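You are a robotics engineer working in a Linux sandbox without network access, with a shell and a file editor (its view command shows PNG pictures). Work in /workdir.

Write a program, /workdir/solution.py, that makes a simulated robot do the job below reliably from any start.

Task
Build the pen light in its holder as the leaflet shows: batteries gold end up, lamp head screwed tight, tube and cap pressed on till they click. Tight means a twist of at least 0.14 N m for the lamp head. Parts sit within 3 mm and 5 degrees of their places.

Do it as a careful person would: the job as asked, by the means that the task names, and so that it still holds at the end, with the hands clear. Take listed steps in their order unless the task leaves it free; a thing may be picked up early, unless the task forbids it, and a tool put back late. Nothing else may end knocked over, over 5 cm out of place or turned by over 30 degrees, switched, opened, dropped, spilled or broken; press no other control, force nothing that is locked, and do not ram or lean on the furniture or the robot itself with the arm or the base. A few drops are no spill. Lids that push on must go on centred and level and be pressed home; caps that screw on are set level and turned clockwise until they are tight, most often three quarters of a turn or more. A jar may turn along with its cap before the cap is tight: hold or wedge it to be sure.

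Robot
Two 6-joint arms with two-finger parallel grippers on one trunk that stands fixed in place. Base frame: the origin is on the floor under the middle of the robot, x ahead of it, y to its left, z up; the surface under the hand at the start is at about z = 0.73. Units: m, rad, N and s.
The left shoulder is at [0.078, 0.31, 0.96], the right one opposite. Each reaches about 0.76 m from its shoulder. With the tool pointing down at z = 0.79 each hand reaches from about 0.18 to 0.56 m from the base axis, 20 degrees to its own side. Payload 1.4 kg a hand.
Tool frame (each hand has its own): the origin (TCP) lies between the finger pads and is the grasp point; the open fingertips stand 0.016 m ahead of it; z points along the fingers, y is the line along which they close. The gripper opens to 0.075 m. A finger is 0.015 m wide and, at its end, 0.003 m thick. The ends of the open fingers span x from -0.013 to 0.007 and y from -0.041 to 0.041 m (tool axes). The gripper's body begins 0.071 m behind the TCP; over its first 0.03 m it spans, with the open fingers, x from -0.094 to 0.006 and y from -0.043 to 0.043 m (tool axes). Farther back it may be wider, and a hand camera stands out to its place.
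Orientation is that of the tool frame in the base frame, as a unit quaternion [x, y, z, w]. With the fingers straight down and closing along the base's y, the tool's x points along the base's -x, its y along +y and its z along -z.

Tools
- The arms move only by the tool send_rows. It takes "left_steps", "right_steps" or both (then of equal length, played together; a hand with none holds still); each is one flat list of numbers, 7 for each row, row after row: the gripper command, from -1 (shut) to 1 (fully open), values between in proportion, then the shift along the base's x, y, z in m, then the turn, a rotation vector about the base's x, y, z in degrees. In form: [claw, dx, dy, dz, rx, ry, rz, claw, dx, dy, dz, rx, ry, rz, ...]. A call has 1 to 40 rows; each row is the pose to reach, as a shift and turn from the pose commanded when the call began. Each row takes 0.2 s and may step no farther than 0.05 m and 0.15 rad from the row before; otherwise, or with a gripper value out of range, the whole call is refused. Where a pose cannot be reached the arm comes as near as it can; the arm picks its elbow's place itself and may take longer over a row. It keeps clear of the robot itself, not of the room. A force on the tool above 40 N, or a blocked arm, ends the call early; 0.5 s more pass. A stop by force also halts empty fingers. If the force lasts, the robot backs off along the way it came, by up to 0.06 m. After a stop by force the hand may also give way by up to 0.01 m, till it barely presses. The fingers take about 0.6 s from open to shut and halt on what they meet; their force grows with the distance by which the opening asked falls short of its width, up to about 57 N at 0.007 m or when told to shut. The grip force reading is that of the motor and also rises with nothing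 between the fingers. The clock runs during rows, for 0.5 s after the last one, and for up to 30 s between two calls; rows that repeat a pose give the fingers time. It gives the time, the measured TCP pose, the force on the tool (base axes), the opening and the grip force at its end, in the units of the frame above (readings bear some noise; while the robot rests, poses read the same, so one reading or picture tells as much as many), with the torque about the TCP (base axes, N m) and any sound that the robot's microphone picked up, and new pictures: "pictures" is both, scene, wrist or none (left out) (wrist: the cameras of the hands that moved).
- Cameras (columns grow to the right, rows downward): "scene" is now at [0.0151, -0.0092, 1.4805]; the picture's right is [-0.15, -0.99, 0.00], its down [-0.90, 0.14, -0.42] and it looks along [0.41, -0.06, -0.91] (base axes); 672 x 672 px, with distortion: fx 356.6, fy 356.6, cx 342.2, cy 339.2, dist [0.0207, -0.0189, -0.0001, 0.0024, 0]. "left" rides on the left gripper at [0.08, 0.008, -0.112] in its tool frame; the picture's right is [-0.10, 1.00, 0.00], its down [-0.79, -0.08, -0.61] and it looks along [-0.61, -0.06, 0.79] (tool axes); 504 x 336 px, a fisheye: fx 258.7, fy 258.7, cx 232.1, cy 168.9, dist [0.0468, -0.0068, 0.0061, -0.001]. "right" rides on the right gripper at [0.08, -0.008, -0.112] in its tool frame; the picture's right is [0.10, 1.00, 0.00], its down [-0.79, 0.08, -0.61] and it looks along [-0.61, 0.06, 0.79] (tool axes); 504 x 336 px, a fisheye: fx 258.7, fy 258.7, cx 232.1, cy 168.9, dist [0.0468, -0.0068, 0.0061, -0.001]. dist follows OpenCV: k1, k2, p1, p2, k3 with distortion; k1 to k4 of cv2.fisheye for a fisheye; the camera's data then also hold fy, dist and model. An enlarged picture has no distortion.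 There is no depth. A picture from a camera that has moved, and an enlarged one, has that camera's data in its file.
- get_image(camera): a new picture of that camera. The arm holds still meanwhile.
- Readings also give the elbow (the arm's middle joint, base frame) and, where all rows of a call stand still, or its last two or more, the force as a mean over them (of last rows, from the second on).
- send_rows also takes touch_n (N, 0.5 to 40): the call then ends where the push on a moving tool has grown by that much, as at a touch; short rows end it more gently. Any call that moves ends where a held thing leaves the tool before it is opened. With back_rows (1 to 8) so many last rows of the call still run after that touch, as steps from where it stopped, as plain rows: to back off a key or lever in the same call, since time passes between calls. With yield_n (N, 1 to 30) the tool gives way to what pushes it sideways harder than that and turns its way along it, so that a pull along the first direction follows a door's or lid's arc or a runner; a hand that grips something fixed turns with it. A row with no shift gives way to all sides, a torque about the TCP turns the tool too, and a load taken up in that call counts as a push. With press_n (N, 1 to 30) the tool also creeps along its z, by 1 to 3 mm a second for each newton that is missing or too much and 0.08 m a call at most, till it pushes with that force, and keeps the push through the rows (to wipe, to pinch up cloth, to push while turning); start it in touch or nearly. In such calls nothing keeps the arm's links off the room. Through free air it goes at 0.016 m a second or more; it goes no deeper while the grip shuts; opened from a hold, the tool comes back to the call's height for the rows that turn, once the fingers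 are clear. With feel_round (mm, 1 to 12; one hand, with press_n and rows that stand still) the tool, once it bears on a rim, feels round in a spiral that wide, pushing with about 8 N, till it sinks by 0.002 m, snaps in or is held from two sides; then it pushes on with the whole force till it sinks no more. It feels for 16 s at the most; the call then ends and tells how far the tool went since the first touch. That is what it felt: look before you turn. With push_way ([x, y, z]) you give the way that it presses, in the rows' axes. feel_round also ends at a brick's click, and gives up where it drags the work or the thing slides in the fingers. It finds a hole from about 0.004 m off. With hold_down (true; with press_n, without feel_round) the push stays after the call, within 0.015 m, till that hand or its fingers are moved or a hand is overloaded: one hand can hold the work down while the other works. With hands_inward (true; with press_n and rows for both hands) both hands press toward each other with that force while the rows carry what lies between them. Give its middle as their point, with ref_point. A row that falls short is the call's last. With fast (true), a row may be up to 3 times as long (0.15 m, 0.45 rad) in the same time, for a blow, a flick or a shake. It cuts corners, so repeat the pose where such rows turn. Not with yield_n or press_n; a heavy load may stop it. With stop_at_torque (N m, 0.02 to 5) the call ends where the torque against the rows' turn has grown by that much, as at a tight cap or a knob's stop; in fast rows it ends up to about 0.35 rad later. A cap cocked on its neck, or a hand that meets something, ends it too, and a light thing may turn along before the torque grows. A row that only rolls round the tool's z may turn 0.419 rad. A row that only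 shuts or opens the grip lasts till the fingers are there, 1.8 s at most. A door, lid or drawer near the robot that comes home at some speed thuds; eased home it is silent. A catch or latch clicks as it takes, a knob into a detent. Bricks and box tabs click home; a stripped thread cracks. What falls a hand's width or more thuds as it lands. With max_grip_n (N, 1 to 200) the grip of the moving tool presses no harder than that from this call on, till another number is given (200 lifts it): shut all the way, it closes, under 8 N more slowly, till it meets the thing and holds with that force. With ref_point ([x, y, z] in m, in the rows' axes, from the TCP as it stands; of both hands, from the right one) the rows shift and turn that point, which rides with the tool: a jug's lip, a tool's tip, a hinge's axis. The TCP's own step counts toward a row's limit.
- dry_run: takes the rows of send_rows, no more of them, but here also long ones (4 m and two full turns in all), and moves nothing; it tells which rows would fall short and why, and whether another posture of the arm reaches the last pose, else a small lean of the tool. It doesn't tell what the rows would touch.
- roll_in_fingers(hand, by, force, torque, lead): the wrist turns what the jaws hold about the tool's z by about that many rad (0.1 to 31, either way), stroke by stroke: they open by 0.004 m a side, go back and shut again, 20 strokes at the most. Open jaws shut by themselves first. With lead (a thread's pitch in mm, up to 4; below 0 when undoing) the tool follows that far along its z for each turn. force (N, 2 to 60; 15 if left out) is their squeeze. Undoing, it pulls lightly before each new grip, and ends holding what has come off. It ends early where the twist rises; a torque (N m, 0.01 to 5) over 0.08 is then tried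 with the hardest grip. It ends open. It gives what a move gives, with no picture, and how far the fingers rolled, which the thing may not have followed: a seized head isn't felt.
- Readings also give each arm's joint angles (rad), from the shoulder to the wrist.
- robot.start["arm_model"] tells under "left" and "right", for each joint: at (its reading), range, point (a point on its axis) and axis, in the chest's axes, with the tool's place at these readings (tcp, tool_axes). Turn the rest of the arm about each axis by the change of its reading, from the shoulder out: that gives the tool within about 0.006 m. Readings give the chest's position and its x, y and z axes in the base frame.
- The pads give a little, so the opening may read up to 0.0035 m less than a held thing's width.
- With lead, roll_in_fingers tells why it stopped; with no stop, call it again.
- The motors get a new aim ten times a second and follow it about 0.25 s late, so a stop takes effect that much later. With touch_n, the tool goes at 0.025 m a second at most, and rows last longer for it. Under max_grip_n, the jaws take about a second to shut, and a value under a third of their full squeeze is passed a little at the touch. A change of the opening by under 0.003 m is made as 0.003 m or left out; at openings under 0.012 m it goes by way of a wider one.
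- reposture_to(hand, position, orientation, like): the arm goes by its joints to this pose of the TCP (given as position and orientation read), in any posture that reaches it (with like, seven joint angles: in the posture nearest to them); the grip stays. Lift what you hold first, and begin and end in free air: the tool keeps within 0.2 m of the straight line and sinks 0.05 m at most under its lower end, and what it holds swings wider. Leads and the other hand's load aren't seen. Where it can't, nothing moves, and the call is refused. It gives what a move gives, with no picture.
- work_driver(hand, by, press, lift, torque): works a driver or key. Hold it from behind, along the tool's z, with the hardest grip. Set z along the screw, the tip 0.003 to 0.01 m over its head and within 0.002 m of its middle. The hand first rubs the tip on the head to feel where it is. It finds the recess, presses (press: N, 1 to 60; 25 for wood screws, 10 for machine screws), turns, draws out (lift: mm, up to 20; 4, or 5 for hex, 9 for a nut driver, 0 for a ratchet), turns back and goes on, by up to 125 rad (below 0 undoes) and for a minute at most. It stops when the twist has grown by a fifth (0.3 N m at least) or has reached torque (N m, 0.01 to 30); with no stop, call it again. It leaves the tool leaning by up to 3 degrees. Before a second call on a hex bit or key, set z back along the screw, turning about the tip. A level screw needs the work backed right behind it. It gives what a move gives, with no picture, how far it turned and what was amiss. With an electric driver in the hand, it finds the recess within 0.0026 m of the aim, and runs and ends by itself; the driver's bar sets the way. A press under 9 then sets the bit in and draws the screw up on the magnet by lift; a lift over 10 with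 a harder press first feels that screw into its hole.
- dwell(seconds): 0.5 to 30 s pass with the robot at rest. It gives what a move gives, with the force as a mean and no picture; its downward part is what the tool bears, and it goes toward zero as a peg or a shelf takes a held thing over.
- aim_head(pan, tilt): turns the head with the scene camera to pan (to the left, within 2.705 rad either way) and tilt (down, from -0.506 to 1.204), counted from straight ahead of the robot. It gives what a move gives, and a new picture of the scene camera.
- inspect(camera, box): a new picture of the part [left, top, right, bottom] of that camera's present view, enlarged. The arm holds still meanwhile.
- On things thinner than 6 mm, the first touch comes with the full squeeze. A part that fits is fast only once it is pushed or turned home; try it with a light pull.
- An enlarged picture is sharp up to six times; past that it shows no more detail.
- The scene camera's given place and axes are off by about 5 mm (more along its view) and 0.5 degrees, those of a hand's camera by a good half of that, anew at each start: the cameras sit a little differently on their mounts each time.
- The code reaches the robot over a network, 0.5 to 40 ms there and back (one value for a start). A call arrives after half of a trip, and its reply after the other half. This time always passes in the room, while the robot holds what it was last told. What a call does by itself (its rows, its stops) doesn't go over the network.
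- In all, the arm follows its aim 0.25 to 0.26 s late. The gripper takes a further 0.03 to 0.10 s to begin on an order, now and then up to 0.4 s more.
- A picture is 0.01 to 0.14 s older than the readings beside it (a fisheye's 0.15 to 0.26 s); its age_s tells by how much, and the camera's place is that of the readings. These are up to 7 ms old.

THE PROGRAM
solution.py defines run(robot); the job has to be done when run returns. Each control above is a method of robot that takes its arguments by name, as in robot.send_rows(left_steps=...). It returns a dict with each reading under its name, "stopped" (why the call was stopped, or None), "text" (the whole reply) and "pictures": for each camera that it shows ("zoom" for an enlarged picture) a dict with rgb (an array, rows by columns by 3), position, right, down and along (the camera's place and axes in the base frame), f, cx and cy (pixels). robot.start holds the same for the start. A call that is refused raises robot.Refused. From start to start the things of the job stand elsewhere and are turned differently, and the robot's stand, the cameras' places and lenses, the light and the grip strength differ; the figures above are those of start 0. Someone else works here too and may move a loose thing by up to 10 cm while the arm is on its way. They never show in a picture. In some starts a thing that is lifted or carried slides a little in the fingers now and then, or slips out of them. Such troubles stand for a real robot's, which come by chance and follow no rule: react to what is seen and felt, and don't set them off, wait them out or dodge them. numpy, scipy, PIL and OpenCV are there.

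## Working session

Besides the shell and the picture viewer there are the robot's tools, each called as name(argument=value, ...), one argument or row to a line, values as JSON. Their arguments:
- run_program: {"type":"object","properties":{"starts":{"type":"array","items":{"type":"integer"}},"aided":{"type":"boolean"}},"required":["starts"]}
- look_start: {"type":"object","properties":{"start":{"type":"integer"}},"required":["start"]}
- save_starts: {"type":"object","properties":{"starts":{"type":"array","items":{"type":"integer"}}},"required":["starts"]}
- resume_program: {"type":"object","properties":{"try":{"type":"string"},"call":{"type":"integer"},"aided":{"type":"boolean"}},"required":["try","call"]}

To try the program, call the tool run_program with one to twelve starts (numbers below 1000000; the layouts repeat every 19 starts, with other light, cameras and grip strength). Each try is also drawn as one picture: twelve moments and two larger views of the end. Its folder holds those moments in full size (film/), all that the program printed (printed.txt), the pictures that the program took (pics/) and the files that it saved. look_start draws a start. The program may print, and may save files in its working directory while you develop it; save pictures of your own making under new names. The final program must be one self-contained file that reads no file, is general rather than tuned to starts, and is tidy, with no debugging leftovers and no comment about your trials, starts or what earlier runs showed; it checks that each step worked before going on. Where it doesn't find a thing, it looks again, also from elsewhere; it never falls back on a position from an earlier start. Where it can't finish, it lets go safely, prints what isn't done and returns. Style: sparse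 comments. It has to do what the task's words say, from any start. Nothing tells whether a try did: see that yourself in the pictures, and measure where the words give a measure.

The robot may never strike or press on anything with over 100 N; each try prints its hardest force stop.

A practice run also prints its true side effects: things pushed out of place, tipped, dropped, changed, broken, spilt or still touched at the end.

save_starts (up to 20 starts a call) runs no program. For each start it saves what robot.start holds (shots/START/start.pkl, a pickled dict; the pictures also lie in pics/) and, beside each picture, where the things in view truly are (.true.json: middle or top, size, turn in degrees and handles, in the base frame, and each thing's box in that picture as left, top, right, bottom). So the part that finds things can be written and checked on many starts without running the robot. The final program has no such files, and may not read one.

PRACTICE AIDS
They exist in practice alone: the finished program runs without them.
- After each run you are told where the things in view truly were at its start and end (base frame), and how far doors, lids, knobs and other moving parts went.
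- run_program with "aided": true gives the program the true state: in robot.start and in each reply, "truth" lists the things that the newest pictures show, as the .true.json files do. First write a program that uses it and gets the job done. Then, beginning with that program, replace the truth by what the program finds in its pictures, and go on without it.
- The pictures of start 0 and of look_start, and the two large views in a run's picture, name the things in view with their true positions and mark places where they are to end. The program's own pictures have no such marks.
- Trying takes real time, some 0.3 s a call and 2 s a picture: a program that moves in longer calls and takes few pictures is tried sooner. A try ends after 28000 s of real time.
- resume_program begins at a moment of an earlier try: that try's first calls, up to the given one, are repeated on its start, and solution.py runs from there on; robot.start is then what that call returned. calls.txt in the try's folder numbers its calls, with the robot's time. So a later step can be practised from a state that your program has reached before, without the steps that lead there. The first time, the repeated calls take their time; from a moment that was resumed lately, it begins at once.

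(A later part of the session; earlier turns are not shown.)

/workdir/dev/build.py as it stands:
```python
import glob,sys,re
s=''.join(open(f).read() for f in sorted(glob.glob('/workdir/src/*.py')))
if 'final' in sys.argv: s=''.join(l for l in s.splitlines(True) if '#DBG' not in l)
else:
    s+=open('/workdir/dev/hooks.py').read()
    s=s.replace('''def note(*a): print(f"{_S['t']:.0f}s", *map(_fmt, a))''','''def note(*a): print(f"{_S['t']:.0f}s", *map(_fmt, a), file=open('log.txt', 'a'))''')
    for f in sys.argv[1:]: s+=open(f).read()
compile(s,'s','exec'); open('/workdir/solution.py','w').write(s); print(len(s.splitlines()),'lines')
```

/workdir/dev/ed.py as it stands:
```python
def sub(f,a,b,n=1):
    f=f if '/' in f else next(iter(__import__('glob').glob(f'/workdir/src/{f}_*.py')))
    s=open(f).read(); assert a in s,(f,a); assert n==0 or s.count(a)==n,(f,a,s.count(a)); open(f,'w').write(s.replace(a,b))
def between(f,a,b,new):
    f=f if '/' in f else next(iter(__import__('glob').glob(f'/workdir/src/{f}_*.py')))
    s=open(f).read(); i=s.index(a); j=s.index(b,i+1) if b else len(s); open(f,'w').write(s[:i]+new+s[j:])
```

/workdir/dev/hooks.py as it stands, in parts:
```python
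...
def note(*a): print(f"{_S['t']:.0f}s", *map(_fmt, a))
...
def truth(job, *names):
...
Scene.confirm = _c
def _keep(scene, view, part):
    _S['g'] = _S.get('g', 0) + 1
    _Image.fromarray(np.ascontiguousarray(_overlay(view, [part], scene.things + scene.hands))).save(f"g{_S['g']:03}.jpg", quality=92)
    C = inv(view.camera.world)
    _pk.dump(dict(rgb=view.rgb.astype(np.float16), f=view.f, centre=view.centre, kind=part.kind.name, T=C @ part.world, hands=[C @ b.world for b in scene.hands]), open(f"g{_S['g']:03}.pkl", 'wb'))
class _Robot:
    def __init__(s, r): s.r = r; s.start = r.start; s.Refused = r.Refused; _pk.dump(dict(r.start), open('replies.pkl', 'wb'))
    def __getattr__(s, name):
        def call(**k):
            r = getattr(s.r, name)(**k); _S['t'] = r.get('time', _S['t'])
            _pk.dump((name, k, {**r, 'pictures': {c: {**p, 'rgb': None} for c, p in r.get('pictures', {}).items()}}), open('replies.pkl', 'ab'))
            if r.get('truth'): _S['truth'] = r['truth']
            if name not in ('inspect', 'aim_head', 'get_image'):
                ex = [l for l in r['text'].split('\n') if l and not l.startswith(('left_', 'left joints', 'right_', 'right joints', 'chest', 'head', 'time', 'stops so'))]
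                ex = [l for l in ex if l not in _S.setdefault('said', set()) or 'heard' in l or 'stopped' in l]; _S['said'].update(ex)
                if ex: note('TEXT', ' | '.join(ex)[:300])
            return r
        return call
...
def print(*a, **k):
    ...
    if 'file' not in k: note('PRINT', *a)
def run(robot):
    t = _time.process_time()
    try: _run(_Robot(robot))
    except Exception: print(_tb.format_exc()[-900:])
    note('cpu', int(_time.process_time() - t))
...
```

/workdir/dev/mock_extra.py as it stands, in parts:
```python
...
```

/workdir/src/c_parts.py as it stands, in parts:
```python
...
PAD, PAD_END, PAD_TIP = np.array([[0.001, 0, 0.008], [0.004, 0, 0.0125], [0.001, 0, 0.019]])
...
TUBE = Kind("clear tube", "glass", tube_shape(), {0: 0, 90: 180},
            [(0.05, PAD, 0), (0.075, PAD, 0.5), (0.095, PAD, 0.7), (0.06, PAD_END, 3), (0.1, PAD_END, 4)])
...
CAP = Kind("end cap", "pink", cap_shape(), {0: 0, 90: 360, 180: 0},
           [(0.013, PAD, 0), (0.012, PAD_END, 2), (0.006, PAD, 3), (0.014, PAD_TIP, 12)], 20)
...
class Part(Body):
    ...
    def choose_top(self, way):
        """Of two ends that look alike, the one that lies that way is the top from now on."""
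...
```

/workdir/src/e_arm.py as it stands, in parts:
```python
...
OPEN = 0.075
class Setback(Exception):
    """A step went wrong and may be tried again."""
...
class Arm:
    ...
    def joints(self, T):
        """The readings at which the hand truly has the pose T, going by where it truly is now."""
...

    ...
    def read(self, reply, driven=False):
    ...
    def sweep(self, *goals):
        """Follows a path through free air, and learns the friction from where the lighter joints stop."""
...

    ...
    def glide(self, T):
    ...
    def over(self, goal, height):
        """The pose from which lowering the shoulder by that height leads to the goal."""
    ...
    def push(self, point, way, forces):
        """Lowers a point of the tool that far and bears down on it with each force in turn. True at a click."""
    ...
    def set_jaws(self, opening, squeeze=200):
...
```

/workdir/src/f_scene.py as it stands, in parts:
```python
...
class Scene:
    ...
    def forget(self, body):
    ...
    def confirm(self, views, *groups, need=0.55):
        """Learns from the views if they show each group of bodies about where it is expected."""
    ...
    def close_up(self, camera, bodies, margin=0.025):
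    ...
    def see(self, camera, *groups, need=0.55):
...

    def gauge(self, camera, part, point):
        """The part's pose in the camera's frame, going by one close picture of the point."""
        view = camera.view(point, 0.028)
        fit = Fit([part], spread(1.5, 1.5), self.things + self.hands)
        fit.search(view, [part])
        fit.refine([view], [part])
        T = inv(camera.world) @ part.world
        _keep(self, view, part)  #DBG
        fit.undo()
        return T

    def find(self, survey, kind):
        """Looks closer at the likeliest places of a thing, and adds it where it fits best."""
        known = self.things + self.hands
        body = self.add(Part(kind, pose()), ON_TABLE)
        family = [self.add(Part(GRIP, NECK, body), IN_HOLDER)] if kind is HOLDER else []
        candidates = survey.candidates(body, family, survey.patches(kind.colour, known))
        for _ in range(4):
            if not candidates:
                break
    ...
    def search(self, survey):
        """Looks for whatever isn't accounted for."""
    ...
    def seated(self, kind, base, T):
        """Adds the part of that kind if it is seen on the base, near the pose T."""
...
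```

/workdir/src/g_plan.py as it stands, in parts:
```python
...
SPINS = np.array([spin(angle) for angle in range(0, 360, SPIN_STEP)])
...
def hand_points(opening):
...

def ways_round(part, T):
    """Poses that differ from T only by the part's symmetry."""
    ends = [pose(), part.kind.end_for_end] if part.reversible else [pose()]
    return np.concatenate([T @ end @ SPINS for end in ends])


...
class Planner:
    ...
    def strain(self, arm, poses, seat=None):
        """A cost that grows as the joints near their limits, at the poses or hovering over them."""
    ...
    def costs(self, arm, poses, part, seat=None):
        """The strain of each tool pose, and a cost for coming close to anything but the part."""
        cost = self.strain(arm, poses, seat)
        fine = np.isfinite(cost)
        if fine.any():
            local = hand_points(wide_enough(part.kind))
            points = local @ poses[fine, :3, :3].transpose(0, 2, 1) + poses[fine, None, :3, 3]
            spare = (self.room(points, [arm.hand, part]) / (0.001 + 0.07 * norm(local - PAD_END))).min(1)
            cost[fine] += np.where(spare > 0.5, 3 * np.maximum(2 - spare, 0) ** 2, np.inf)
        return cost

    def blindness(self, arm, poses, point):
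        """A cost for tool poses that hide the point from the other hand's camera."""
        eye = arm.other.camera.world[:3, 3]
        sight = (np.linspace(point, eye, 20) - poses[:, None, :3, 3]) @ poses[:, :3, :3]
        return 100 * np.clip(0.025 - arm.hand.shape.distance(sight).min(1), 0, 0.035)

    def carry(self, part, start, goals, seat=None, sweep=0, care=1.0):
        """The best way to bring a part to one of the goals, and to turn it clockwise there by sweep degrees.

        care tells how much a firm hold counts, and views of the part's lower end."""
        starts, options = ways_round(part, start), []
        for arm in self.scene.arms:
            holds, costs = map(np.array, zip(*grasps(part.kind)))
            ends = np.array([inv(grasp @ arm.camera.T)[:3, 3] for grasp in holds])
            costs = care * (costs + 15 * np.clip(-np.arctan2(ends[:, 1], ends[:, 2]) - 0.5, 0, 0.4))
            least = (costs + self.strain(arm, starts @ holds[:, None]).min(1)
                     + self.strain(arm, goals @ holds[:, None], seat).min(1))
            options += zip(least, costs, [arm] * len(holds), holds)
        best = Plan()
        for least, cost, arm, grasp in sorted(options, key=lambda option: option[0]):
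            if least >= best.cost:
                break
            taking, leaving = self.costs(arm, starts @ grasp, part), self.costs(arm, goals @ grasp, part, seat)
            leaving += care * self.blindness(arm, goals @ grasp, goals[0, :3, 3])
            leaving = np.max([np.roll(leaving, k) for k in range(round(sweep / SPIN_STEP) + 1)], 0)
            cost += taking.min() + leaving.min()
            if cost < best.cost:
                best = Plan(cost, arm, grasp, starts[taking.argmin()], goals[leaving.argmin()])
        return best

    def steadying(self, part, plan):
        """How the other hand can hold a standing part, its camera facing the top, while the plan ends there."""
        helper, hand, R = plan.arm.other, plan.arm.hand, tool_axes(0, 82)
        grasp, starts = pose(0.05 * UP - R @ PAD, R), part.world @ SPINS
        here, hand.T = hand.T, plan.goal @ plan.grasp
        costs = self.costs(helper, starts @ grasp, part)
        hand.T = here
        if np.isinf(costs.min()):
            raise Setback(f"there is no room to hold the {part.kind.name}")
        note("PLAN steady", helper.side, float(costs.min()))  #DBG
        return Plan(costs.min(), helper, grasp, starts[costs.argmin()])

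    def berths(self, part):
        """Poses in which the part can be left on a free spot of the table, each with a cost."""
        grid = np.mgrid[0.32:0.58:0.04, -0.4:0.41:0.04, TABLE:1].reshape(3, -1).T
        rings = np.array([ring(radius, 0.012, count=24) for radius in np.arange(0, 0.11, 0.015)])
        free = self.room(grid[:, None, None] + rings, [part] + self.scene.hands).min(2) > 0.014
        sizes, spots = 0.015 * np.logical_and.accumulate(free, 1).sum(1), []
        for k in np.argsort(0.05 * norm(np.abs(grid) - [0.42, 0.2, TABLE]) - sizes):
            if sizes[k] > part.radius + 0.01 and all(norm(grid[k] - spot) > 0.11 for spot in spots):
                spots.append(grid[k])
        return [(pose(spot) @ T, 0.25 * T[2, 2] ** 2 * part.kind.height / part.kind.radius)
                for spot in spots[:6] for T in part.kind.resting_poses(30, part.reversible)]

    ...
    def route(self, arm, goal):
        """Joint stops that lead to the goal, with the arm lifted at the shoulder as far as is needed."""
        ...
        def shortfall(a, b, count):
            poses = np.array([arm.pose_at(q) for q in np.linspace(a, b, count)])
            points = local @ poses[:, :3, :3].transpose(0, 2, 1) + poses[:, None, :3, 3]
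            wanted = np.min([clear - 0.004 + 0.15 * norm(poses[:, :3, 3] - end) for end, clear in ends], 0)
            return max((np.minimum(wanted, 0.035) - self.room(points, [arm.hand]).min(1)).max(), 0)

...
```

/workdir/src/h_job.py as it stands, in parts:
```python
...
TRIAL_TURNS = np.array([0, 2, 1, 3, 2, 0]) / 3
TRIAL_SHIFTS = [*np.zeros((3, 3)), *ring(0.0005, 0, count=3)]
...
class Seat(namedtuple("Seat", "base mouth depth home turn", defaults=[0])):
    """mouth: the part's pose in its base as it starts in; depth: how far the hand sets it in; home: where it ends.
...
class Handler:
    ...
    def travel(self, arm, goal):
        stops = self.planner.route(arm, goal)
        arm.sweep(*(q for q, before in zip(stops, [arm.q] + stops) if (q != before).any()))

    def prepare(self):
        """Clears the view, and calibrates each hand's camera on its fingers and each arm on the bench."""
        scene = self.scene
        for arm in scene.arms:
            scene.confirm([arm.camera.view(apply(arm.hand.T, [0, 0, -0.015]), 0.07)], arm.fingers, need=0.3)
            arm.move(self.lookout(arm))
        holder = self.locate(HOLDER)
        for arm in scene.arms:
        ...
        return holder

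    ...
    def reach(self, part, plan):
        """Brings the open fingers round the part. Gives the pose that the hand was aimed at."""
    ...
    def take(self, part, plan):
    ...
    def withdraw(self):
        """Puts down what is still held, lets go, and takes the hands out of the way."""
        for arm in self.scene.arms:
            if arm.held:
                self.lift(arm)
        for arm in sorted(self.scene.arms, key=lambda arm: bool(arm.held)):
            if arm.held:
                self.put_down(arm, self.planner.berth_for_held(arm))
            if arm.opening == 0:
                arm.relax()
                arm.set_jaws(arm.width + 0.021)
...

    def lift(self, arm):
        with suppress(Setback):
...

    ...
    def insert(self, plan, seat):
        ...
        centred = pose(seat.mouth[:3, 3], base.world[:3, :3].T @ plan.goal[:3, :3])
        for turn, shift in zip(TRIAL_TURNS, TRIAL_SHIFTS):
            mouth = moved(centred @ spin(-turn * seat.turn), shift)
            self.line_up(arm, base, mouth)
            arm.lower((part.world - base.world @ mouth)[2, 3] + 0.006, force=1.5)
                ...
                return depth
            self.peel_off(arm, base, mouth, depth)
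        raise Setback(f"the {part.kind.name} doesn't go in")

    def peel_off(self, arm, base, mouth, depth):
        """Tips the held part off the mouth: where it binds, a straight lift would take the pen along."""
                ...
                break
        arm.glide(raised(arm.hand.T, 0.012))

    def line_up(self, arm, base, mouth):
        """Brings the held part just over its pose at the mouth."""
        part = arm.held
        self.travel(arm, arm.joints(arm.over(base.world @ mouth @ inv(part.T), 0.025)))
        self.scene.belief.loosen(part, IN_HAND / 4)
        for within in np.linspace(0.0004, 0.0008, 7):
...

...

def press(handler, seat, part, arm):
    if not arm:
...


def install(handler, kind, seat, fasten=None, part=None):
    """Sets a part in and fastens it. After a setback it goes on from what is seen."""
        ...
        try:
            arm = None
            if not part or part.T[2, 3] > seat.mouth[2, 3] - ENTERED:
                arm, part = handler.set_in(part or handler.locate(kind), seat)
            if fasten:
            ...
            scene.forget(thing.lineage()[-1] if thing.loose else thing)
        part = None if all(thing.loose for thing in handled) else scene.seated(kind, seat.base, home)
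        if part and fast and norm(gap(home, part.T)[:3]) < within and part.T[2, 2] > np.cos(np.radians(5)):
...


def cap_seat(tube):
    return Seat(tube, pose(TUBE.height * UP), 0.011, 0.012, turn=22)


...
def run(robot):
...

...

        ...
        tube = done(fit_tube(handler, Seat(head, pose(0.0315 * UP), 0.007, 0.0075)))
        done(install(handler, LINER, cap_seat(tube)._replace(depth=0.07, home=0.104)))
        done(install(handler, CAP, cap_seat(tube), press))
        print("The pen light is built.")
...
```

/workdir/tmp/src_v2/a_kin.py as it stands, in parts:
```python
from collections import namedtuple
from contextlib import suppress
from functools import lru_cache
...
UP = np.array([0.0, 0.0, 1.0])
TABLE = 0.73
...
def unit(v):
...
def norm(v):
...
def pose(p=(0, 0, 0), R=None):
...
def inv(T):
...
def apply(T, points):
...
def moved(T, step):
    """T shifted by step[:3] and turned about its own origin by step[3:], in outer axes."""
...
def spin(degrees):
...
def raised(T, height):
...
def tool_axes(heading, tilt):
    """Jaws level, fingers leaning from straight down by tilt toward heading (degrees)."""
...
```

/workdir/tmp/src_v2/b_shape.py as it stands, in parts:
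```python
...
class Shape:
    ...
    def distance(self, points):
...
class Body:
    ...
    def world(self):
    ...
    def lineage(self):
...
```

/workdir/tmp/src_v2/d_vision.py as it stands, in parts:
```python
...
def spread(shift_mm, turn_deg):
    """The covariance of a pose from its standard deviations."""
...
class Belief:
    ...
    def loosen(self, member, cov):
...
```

View /workdir/tmp/a.png

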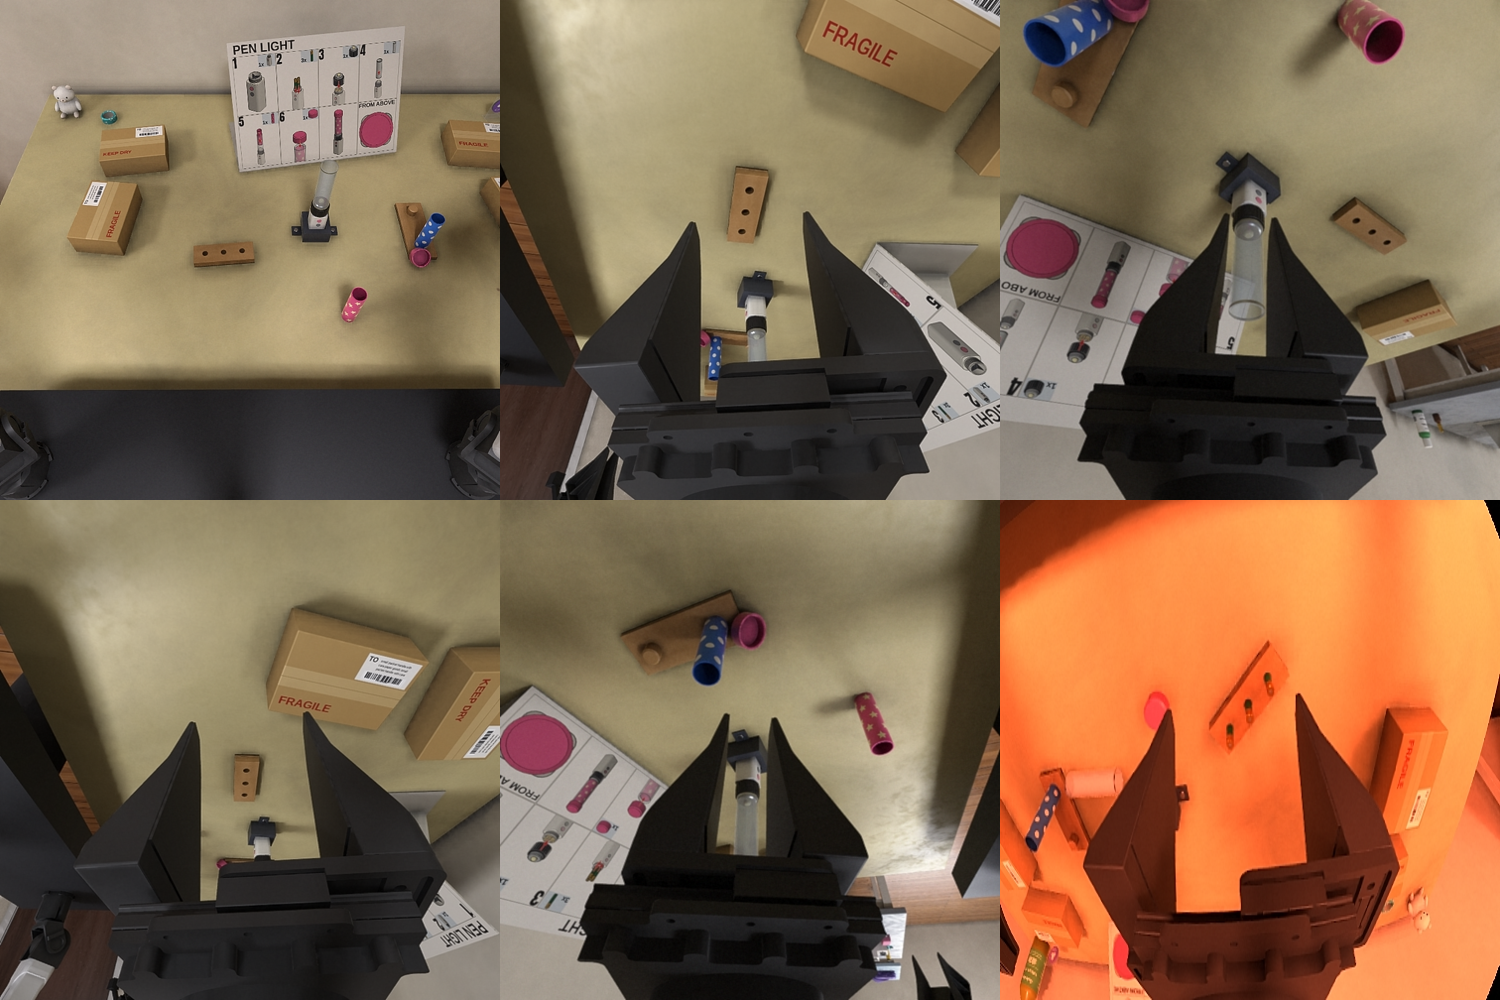

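```bash
cd /workdir; cat > /tmp/e.py <<'E'
exec(open('dev/ed.py').read())
between('f','    def gauge(','    def find(','')
between('dev/hooks.py','def _keep(','class _Robot','')
between('g','    def steadying(','    def berths(','''    def in_place(self, part):
        """The best way to take hold of a part where it is."""
        plan = self.carry(part, part.world, part.world @ SPINS)
        if not plan.arm:
            raise Setback(f"there is no room to take hold of the {part.kind.name}")
        return plan._replace(start=plan.goal)

    def vantage(self, arm, point, sink=0.0):
        """Joints at which the hand's camera has a close, level view of the pen, while the other hand may sink."""
        other, R = arm.other, tool_axes(0, 52)
        eye = np.array([-0.27, 0, TABLE + 0.205 - point[2]])
        poses = pose(point) @ SPINS @ pose(eye - R @ arm.camera.T[:3, 3], R)
        ways = SPINS[:, :3, :3] @ eye
        room = np.min([self.room(spread_out(poses, hand_points(OPEN)) + rise * UP, [arm.hand]) for rise in (0, sink)], 0)
        costs = (self.strain(arm, poses) + 100 * np.maximum(0.06 - room.min(1), 0)
                 + blindness(other, apply(inv(other.hand.T), np.linspace(point, point + ways, 20, axis=1)))
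                 + (unit(ways) @ unit(other.camera.world[:3, 3] - point)) ** 2)
        note("vantage", arm.side, float(costs.min()) + .1, float(room.min(1)[costs.argmin()]), costs.argmin() * 6)  #DBG
        return arm.joints(poses[costs.argmin()]) if costs.min() < 4 else arm.q

''')
between('g','    def blindness(','    def carry(','')
sub('g','''def ways_round(''','''def spread_out(poses, points):
    return points @ poses[:, :3, :3].transpose(0, 2, 1) + poses[:, None, :3, 3]


def blindness(arm, sights):
    """A cost for lines of sight, given as points in the tool frame, that the hand is in the way of."""
    return 100 * np.clip(0.025 - arm.hand.shape.distance(sights).min(1), 0, 0.035)


def ways_round(''')
sub('g','''            points = local @ poses[fine, :3, :3].transpose(0, 2, 1) + poses[fine, None, :3, 3]
            spare = (self.room(points, [arm.hand, part]) / (0.001 + 0.07 * norm(local - PAD_END))).min(1)
''','''            room = self.room(spread_out(poses[fine], local), [arm.hand, part])
            spare = (room / (0.001 + 0.07 * norm(local - PAD_END))).min(1)
''')
sub('g','''            taking, leaving = self.costs(arm, starts @ grasp, part), self.costs(arm, goals @ grasp, part, seat)
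            leaving += care * self.blindness(arm, goals @ grasp, goals[0, :3, 3])
''','''            poses, sight = goals @ grasp, np.linspace(goals[0, :3, 3], arm.other.camera.world[:3, 3], 20)
            taking, leaving = self.costs(arm, starts @ grasp, part), self.costs(arm, poses, part, seat)
            leaving += care * blindness(arm, (sight - poses[:, None, :3, 3]) @ poses[:, :3, :3])
''')
sub('g','''            points = local @ poses[:, :3, :3].transpose(0, 2, 1) + poses[:, None, :3, 3]
''','')
sub('g','self.room(points, [arm.hand]).min(1))','self.room(spread_out(poses, local), [arm.hand]).min(1))')
sub('g','spread_out','apply_each',0)
sub('h','''        for arm in self.scene.arms:
            if arm.held:
                self.lift(arm)
        for arm in sorted(self.scene.arms, key=lambda arm: bool(arm.held)):
''','''        for arm in sorted(self.scene.arms, key=lambda arm: bool(arm.held)):
            if arm.held:
                self.lift(arm)
''')
sub('h','''        for turn, shift in zip(TRIAL_TURNS, TRIAL_SHIFTS):
            mouth = moved(centred @ spin(-turn * seat.turn), shift)
''','''        for count, (turn, shift) in enumerate(zip(TRIAL_TURNS, TRIAL_SHIFTS)):
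            mouth = moved(centred @ spin(-turn * seat.turn), shift)
            self.travel(arm, arm.joints(arm.over(base.world @ mouth @ inv(part.T), 0.025)))
            if count == 0:
                self.draw_near(arm.other, apply(base.world, mouth[:3, 3]), 0.025 + seat.depth)
''')
sub('h','''        self.travel(arm, arm.joints(arm.over(base.world @ mouth @ inv(part.T), 0.025)))
        self.scene.belief''','''        self.scene.belief''')
sub('h','''    def prepare(self):''','''    def draw_near(self, arm, point, sink=0.0):
        arm.set_jaws(OPEN)
        self.travel(arm, self.planner.vantage(arm, point, sink))

    def prepare(self):''')
sub('h','''        stops = self.planner.route(arm, goal)
        arm.sweep(*(q for q, before in zip(stops, [arm.q] + stops) if (q != before).any()))
''','''        if (goal != arm.q).any():
            stops = self.planner.route(arm, goal)
            arm.sweep(*(q for q, before in zip(stops, [arm.q] + stops) if (q != before).any()))
''')
between('h','def press(','def install(','''def bear_on(seat, part, arm, forces):
    return arm.push(part.world[:3, 3], max(part.T[2, 3] - seat.mouth[2, 3] + seat.home, 0), forces)


def rest(handler, seat, part, arm):
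    if arm:
        bear_on(seat, part, arm, [3])


def press(handler, seat, part, arm):
    if not arm:
        plan = handler.planner.in_place(part)
        handler.reach(part, plan)
        arm, plan.arm.snapped = plan.arm, False
    arm.set_jaws(0, 40)
    if not bear_on(seat, part, arm, range(6, 31, 2)):
        raise Setback(f"the {part.kind.name} doesn't click")


''')
sub('h','None if all(thing.loose for thing in handled) else','None if handled and all(thing.loose for thing in handled) else')
between('h','def cap_seat(','def run(','''def cap_height(handler, cap):
    """How high the cap stands over the lamp head, whose edges are plainer than the tube's."""
    scene, (_, _, head, grip, _) = handler.scene, cap.lineage()
    for arm in scene.arms:
        handler.draw_near(arm, cap.middle)
    scene.belief.loosen(cap, spread(1.5, [1, 1, 0]))
    seen = all(scene.see(arm.camera, [head, grip], [cap]) for arm in scene.arms)
    note("GAUGE", (inv(head.world) @ cap.world)[:3, 3])  #DBG
    scene.belief.loosen(cap, spread(0.5, 0))
    seen &= scene.confirm([scene.close_up(arm.camera, [part], 0.01) for arm in scene.arms for part in (head, cap)],
                          [head], [cap])
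    note("GAUGE", (inv(head.world) @ cap.world)[:3, 3], truth(handler, "tube", "cap"))  #DBG
    handler.withdraw()
    if not seen:
        raise Setback(f"the {cap.kind.name} is not seen well")
    return (inv(head.world) @ cap.world)[2, 3]


def fit_tube(handler, seat):
    """The tube's ends look alike, but only one has the catch for the cap: laid on that one, it stands higher."""
    tube, enough = None, 0.2
    for _ in range(6):
        tube = install(handler, TUBE, seat, part=tube)
        cap = install(handler, CAP, Seat(tube, TUBE_TOP, 0.011, 0.011), rest)
        try:
            height = cap_height(handler, cap)
            handler.take(cap, handler.planner.in_place(cap))
            handler.withdraw()
        except Setback as setback:
            print(f"Looking again: {setback}.")
            continue
        finally:
            handler.scene.forget(cap)
        note("GAUGE", truth(handler, "tube", "cap"))  #DBG
        if height > enough or _ == 1:
            return install(handler, TUBE, seat, press, tube)
        enough = min(enough, height + 0.0008)
        tube.choose_top(-UP)
    raise Setback(f"neither end of the {TUBE.name} takes the {CAP.name}")


''')
sub('h','cap_seat(tube)._replace(depth=0.07, home=0.104)','Seat(tube, TUBE_TOP, 0.07, 0.104, turn=22)')
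sub('h','cap_seat(tube), press','Seat(tube, TUBE_TOP, 0.011, 0.012), press')
sub('c','''SLOTS = ''','''TUBE_TOP = pose(TUBE.height * UP)
SLOTS = ''')
sub('h','''            self.peel_off(arm, base, mouth, depth)
''','''            if seat.turn:
                self.peel_off(arm, base, mouth, depth)
            arm.glide(raised(arm.hand.T, 0.012))
''')
sub('h','''                break
        arm.glide(raised(arm.hand.T, 0.012))
''','''                break
''')
E
python3 /tmp/e.py; python3 dev/build.py; timeout 560 python3 dev/mock.py 8; grep vantage tmp/mock/log.txt | cut -d' ' -f3- | paste -sd'|'
```

```text
1828 lines
1017s PRINT The pen light is built.
1017s cpu 142
Looking again: the right arm: the held thing left the tool.
Looking again: the left arm: blocked.
The pen light is built.
right 0.23 62.2mm 48|right 0.23 67.2mm 54|right 0.23 67.2mm 54|left 0.23 66.9mm 300|left 0.22 67.0mm 300|left 0.16 60.9mm 306|right 0.16 62.5mm 48|left 0.10 0.18 324|right 0.20 64.4mm 54|left 0.13 0.19 318|right 0.16 62.6mm 48|left 0.10 0.19 324|right 0.20 64.4mm 54|left 0.11 61.8mm 318|left 0.15 60.8mm 306
```

```bash
cd /workdir; cat > /tmp/e.py <<'E'
exec(open('dev/ed.py').read())
sub('a','import suppress','import contextmanager, suppress')
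sub('h','''    def lift(self, arm):''','''    @contextmanager
    def attempt(self):
        """Steps that end with the hands empty and out of the way, whether or not they went well."""
        try:
            yield
            self.withdraw()
        except Setback as setback:
            print(f"Looking again: {setback}.")
            with suppress(Setback):
                self.withdraw()
            self.withdraw()

    def lift(self, arm):''')
sub('h','''        try:
            arm = None
''','''        with handler.attempt():
            arm = None
''')
sub('h','''        except Setback as setback:
            print(f"Looking again: {setback}.")
        with suppress(Setback):
            handler.withdraw()
        handler.withdraw()
        handled''','''        handled''')
between('h','    tube, enough = None, 0.2','        if height > enough','''    scene, tube, enough = handler.scene, None, 0.2
    for _ in range(6):
        tube = install(handler, TUBE, seat, part=tube)
        cap = install(handler, CAP, Seat(tube, TUBE_TOP, 0.011, 0.011), rest)
        on_tube, height = cap.T, None
        with handler.attempt():
            height = cap_height(handler, cap)
            handler.take(cap, handler.planner.in_place(cap))
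        scene.forget(cap)
        note("GAUGE", truth(handler, "tube", "cap"))  #DBG
        if height is None or scene.seated(CAP, tube, on_tube):
            continue
''')
sub('dev/s',"elif k=='pressed': pf=w[2]","elif k=='pressed': pf=w[2] if w[2]!='3' else None\n        elif k=='GAUGE' and w[2]!='TRUE': o.append('H'+w[4].strip(']')+(' '+re.search(r' t\\d+',l)[0] if 'TRUE' in l else ''))")
E
python3 /tmp/e.py; python3 dev/build.py; timeout 560 python3 dev/mock.py 8
```

```text
1833 lines
1254s PRINT Stopped: neither end of the clear tube takes the end cap. Not fitted: clear tube, pink liner, end cap.
1254s cpu 136
Looking again: the right arm: the held thing left the tool.
Looking again: the left arm: blocked.
Stopped: neither end of the clear tube takes the end cap. Not fitted: clear tube, pink liner, end cap.
```

run_program(
  starts=[9,16],
  aided=true,
)

```text
start 9: the program ran to its end; ended at 1828 s after 842 calls; force stops 0; side effects: none; picture: runs/053_start9/film.png
truly, at the start (base frame, m): slim battery middle [0.553, 0.285, 0.757], turned -82.0 degrees; slim battery middle [0.559, 0.245, 0.757], turned -82.0 degrees; slim battery middle [0.564, 0.205, 0.757], turned -82.0 degrees; pink liner middle [0.574, -0.061, 0.78], turned -4.0 degrees; lamp head middle [0.503, 0.137, 0.748], turned -97.0 degrees; clear tube middle [0.649, -0.049, 0.747], turned -157.0 degrees; end cap middle [0.55, -0.305, 0.739], turned 17.0 degrees; blue liner middle [0.49, -0.18, 0.79], turned -90.0 degrees; peg block middle [0.535, -0.18, 0.744], turned -90.0 degrees; pen light grip middle [0.535, 0.05, 0.777], turned -90.0 degrees; small parcel middle [0.555, 0.52, 0.76], turned -6.0 degrees
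truly, at the end (base frame, m): pink liner middle [0.534, 0.051, 0.89], turned -8.0 degrees; lamp head middle [0.535, 0.05, 0.827], turned -61.0 degrees; clear tube middle [0.535, 0.05, 0.889], turned 82.0 degrees; end cap middle [0.535, 0.05, 0.942], turned 55.0 degrees; blue liner middle [0.49, -0.18, 0.79], turned -90.0 degrees; small parcel middle [0.575, -0.43, 0.76], turned 7.0 degrees; small parcel middle [0.555, 0.52, 0.76], turned -6.0 degrees; battery block middle [0.558, 0.245, 0.739], turned -82.0 degrees; peg block middle [0.535, -0.18, 0.744], turned -90.0 degrees
Looking again: the lamp head is not where it was.
The pen light is built.

start 16: the program ran to its end; ended at 1548 s after 750 calls; force stops 0; side effects: none; picture: runs/053_start16/film.png
truly, at the start (base frame, m): slim battery middle [0.525, 0.123, 0.757], turned -121.0 degrees; slim battery middle [0.505, 0.089, 0.757], turned -121.0 degrees; slim battery middle [0.484, 0.054, 0.757], turned -121.0 degrees; pink liner middle [0.684, -0.117, 0.78], turned -105.0 degrees; lamp head middle [0.545, -0.162, 0.748], turned 148.0 degrees; clear tube middle [0.374, -0.052, 0.747], turned 14.0 degrees; end cap middle [0.671, -0.226, 0.739], turned -71.0 degrees; blue liner middle [0.49, -0.28, 0.79], turned -90.0 degrees; peg block middle [0.535, -0.28, 0.744], turned -90.0 degrees; pen light grip middle [0.535, -0.05, 0.777], turned -90.0 degrees; small parcel middle [0.555, 0.42, 0.76], turned -6.0 degrees; battery block middle [0.505, 0.089, 0.739], turned -121.0 degrees
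truly, at the end (base frame, m): slim battery middle [0.531, -0.056, 0.803], turned -146.0 degrees; slim battery middle [0.531, -0.042, 0.803], turned -128.0 degrees; slim battery middle [0.543, -0.051, 0.803], turned -129.0 degrees; pink liner middle [0.711, -0.067, 0.744], turned -28.0 degrees; lamp head middle [0.535, -0.05, 0.827], turned 159.0 degrees; clear tube middle [0.535, -0.05, 0.889], turned 67.0 degrees; end cap middle [0.349, 0.24, 0.739], turned 95.0 degrees; blue liner middle [0.49, -0.28, 0.79], turned -90.0 degrees; small parcel middle [0.555, 0.42, 0.76], turned -6.0 degrees; peg block middle [0.535, -0.28, 0.744], turned -90.0 degrees; small parcel middle [0.575, -0.53, 0.76], turned 7.0 degrees; battery block middle [0.505, 0.088, 0.739], turned -121.0 degrees
Looking again: the pink liner is not where it was.
Looking again: no pink liner is to be seen.
Looking again: no pink liner is to be seen.
Looking again: no pink liner is to be seen.
Looking again: no pink liner is to be seen.
Looking again: no pink liner is to be seen.
Looking again: no pink liner is to be seen.
Stopped: the pink liner could not be fitted. Not fitted: pink liner, end cap.
```

```bash
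cd /workdir; dev/s; for s in 9 16; do dev/g $s "GAUGE TRUE"; done
```

```text
053_start16 
  10s bat R 0.0 36: m1 w9.5 m3 d9.3 d21.1 g.85/0/.0 
  87s bat L 0.0 56: m2 w9.3 m6 d6.1 d19.2 g.77/1/.0 
  165s bat L 0.0 56: m1 w9.5 m4 d6.7 d19.0 g.81/1/1 
  235s head R 0.0 24: m2 w36.9 m8 d6.0 f0.04 tw15:0.31>0.25 0.30 0.32 0.52 ok[0.1 -0.1 -11.9] 
  674s tube R 0.0 76: m2 w33.4 m4 d5.0 ok[-0.3 -0.1 24.7] 
  758s cap R 0.2 48: m2 w38.9 m8 d5.4 ok[-0.7 -0.0 100.7] H125.3 H125.0  t180 m2 w38.9 !v76l !v77r !v78s NOT[0.0 0.0 101.0] 
  947s tube - L 0.0 -96: m3 w33.0 
  1013s tube L 0.0 76: m3 w32.9 m4 d6.3 ok[0.0 0.1 21.9] 
  1092s cap R 0.2 48: m1 w38.9 m5 d6.1 ok[-0.6 -0.1 102.1] H126.5 H126.3  t0 m3 w39.0 !v110l !v111r !v112s NOT[0.0 0.0 101.0] F18 ok[-0.0 -0.1 24.0] 
  1327s liner - R 4.7 -52: !v119r <the pink liner is not where it was.> <no pink liner is to be seen.> !v120l !v121r !v122s NOT[0.0 0.0 8.0] <no pink liner is to be seen.> !v123l !v124r !v125s NOT[0.0 0.0 8.0] <no pink liner is to be seen.> !v126l !v127r !v128s NOT[0.0 0.0 8.0] <no pink liner is to be seen.> !v129l !v130r !v131s NOT[0.0 0.0 8.0] <no pink liner is to be seen.> !v132l !v133r !v134s NOT[0.0 0.0 8.0] <no pink liner is to be seen.> !v135l !v136r !v137s NOT[0.0 0.0 8.0] <Stopped: the pink liner could not be fitted. Not fitted: pink liner, end cap.> 1547s
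053_start9 
  11s bat L 0.0 24: m1 w9.5 m7 d9.5 d22.8 g1/0/.12 
  103s bat L 0.0 24: m1 w9.5 m7 d6.3 d23.6 g1/.98/.12 
  188s bat L 0.0 56: m2 w9.5 m6 d7.0 d19.7 g1/.96/1 
  269s head L 0.0 32: !v40l <the lamp head is not where it was.> 
  284s head L 0.1 32: m2 w37.0 m7 d6.0 f0.11 tw15:0.28>0.12 ok[0.1 -0.1 -12.0] 
  716s tube L 7.3 -36 L 6.7 -44: m3 w32.9 m8 d9.9 {heard: thud} !v61l !v62r !v63s NOT[0.0 0.0 24.0] 
  845s tube L 1.7 -44: m2 w32.5 m9 d6.7 ok[-0.4 -0.1 24.7] 
  963s cap R 0.2 48: m2 w38.4 m7 d7.2 ok[-0.5 0.3 100.7] H125.2 H124.8  t180 m1 w38.2 !v92l !v93r !v94s NOT[0.0 0.0 101.0] 
  1143s tube - R 0.0 -92: m4 w33.3 
  1231s tube R 3.2 56: m8 w32.5 m8 d6.5 ok[-0.1 -0.0 24.7] 
  1342s cap L 0.2 48: m1 w38.5 m7 d6.1 ok[-0.4 0.1 102.2] H126.5 H126.2  t0 m1 w38.5 !v128l !v129r !v130s NOT[0.0 0.0 101.0] F12 ok[-0.1 -0.3 23.9] 
  1568s liner L 1.0 44: m5 w27.6 m8 d-0.2 d-1.5 m7 d7.7 d70.9 ok[-0.9 0.9 6.8] 
  1713s cap L 0.2 48: m1 w38.2 m9 d6.0 F16 ok[-0.5 0.1 100.8] <The pen light is built.> 1827s
1143s GAUGE TRUE tube [535, 50, 890] y-77 t180 cap [321, -204, 739] y16 t0
1521s GAUGE TRUE tube [535, 50, 890] y85 t0 cap [320, -206, 739] y19 t0
947s GAUGE TRUE tube [535, -50, 890] y-151 t180 cap [367, -40, 739] y-18 t0
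1260s GAUGE TRUE tube [535, -50, 890] y66 t0 cap [349, 240, 739] y95 t180
```

```bash
cd /workdir; dev/g 16 "found|TRUE tube" | cut -c1-120; dev/t 9 745 845; ls runs/053_start16/film | paste -sd' '; W=500 dev/m2 9:58 9:59 9:60 16:118 16:119
```

```text
10s found pink liner [708.6 -125.8 743.9] 90 1
10s found holder [527.0 -51.5 748.0] 0 2
10s found battery block [497.3 87.7 739.0] 0 4
10s found lamp head [535.8 -162.2 747.7] 0 1
10s found clear tube [368.1 -52.3 746.8] 90 1
10s found end cap [663.0 -227.3 739.5] 0 1
87s TRUE tube [374, -52, 747] y14 t90 iner [490, -280, 790] y-90 t0 cap [671, -226, 739] y-71 t0
87s found battery block [498.4 87.4 739.0] 0 3
165s TRUE tube [374, -52, 747] y14 t90 iner [490, -280, 790] y-90 t0 cap [671, -226, 739] y-71 t0
165s found battery block [498.9 87.4 739.0] 0 2
235s TRUE tube [374, -52, 747] y14 t90 iner [490, -280, 790] y-90 t0 cap [671, -226, 739] y-71 t0
674s TRUE tube [374, -52, 747] y14 t90 iner [490, -280, 790] y-90 t0 cap [671, -226, 739] y-71 t0
874s GAUGE [-1.6 0.0 125.0] TRUE tube [535, -50, 890] y-150 t180 cap [534, -50, 943] y-31 t0
947s GAUGE TRUE tube [535, -50, 890] y-151 t180 cap [367, -40, 739] y-18 t0
1013s found clear tube [402.5 196.6 746.9] 90 1
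1013s found end cap [362.5 -40.3 739.5] 0 1
1184s GAUGE [-1.4 -0.2 126.3] TRUE tube [535, -50, 890] y65 t0 cap [535, -50, 945] y-30 t0
1260s GAUGE TRUE tube [535, -50, 890] y66 t0 cap [349, 240, 739] y95 t180
1327s TRUE tube [535, -50, 889] y67 t0 iner [490, -280, 790] y-90 t0 cap [349, 240, 739] y95 t180
1327s found end cap [345.6 240.4 739.5] 180 1
756s v54 l tube 0.85/312 [-0.5 -1.6 1.9] * 
761s v55 l tube 1.00/48 [-0.5 0.1 0.7] | [-2.6 1.0] 5.4 0.70 | [0.9 0.5] 17.2 0.40 | [-0.6 -0.0] 13.5 0.40 | grasp error [-0.3 -0.1 0.2 -0.1 0.3 -0.0] | width 32.9
783s v56 l tube 1.00/48 [-0.4 1.0 -0.0] | in hand [-0.7 -0.0 -1.5 0.0 -0.6 0.0]
794s vantage right 4.51 19.3 90
794s v57 lr tube 1.00/48 0.54/157 0.76/161 0.92/151 [2.1 -3.1 3.4] * | [-1.0 -3.0] 18.4 1.90 | [0.6 3.0] 6.5 0.60 | [2.2 0.8] 6.4 0.50 | [1.1 0.2] 7.3 0.30
813s v58 lr tube 1.00/48 0.52/158 0.70/161 0.93/150 [-1.0 -1.3 0.3] * | [-0.1 -0.9] 7.5 0.30 | [-1.1 -0.0] 7.8 0.30 | [-0.4 0.2] 7.3 0.40
822s v59 lr tube 1.00/48 0.47/158 0.67/161 0.93/150 [-0.3 -0.3 -0.0] * | [-0.5 0.2] 7.2 0.50
830s v60 lr tube 1.00/48 0.71/152 0.60/129 0.89/150 [-1.0 0.0 7.3] * | depth 9.9 [-0.4 0.1 0.0] [-1.1 0.4] | TEXT heard: thud
845s v61 l head 0.96/251 0.42/288 [1.4 -0.3 -2.9] * REJECTED
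845s v62 r head 0.94/249 0.12/283 [1.6 1.4 -4.1] * REJECTED
845s v63 s head 0.86/280 0.10/304 [-0.0 -0.1 -0.2] REJECTED | seated False [0.0 0.0 24.0] [0.0 0.0]
845s v64 s tube 0.95/330 [2.6 -4.0 0.1] | found clear tube [457.4 -130.5 747.0] 90 1 | PLAN clear tube left 1.7 -44 [535, 54, 834] -
00_0s.png 01_52s.png 02_103s.png 03_165s.png 04_270s.png 05_420s.png 06_650s.png 07_789s.png 08_947s.png 09_1169s.png 10_1327s.png 11_1548s.png
```

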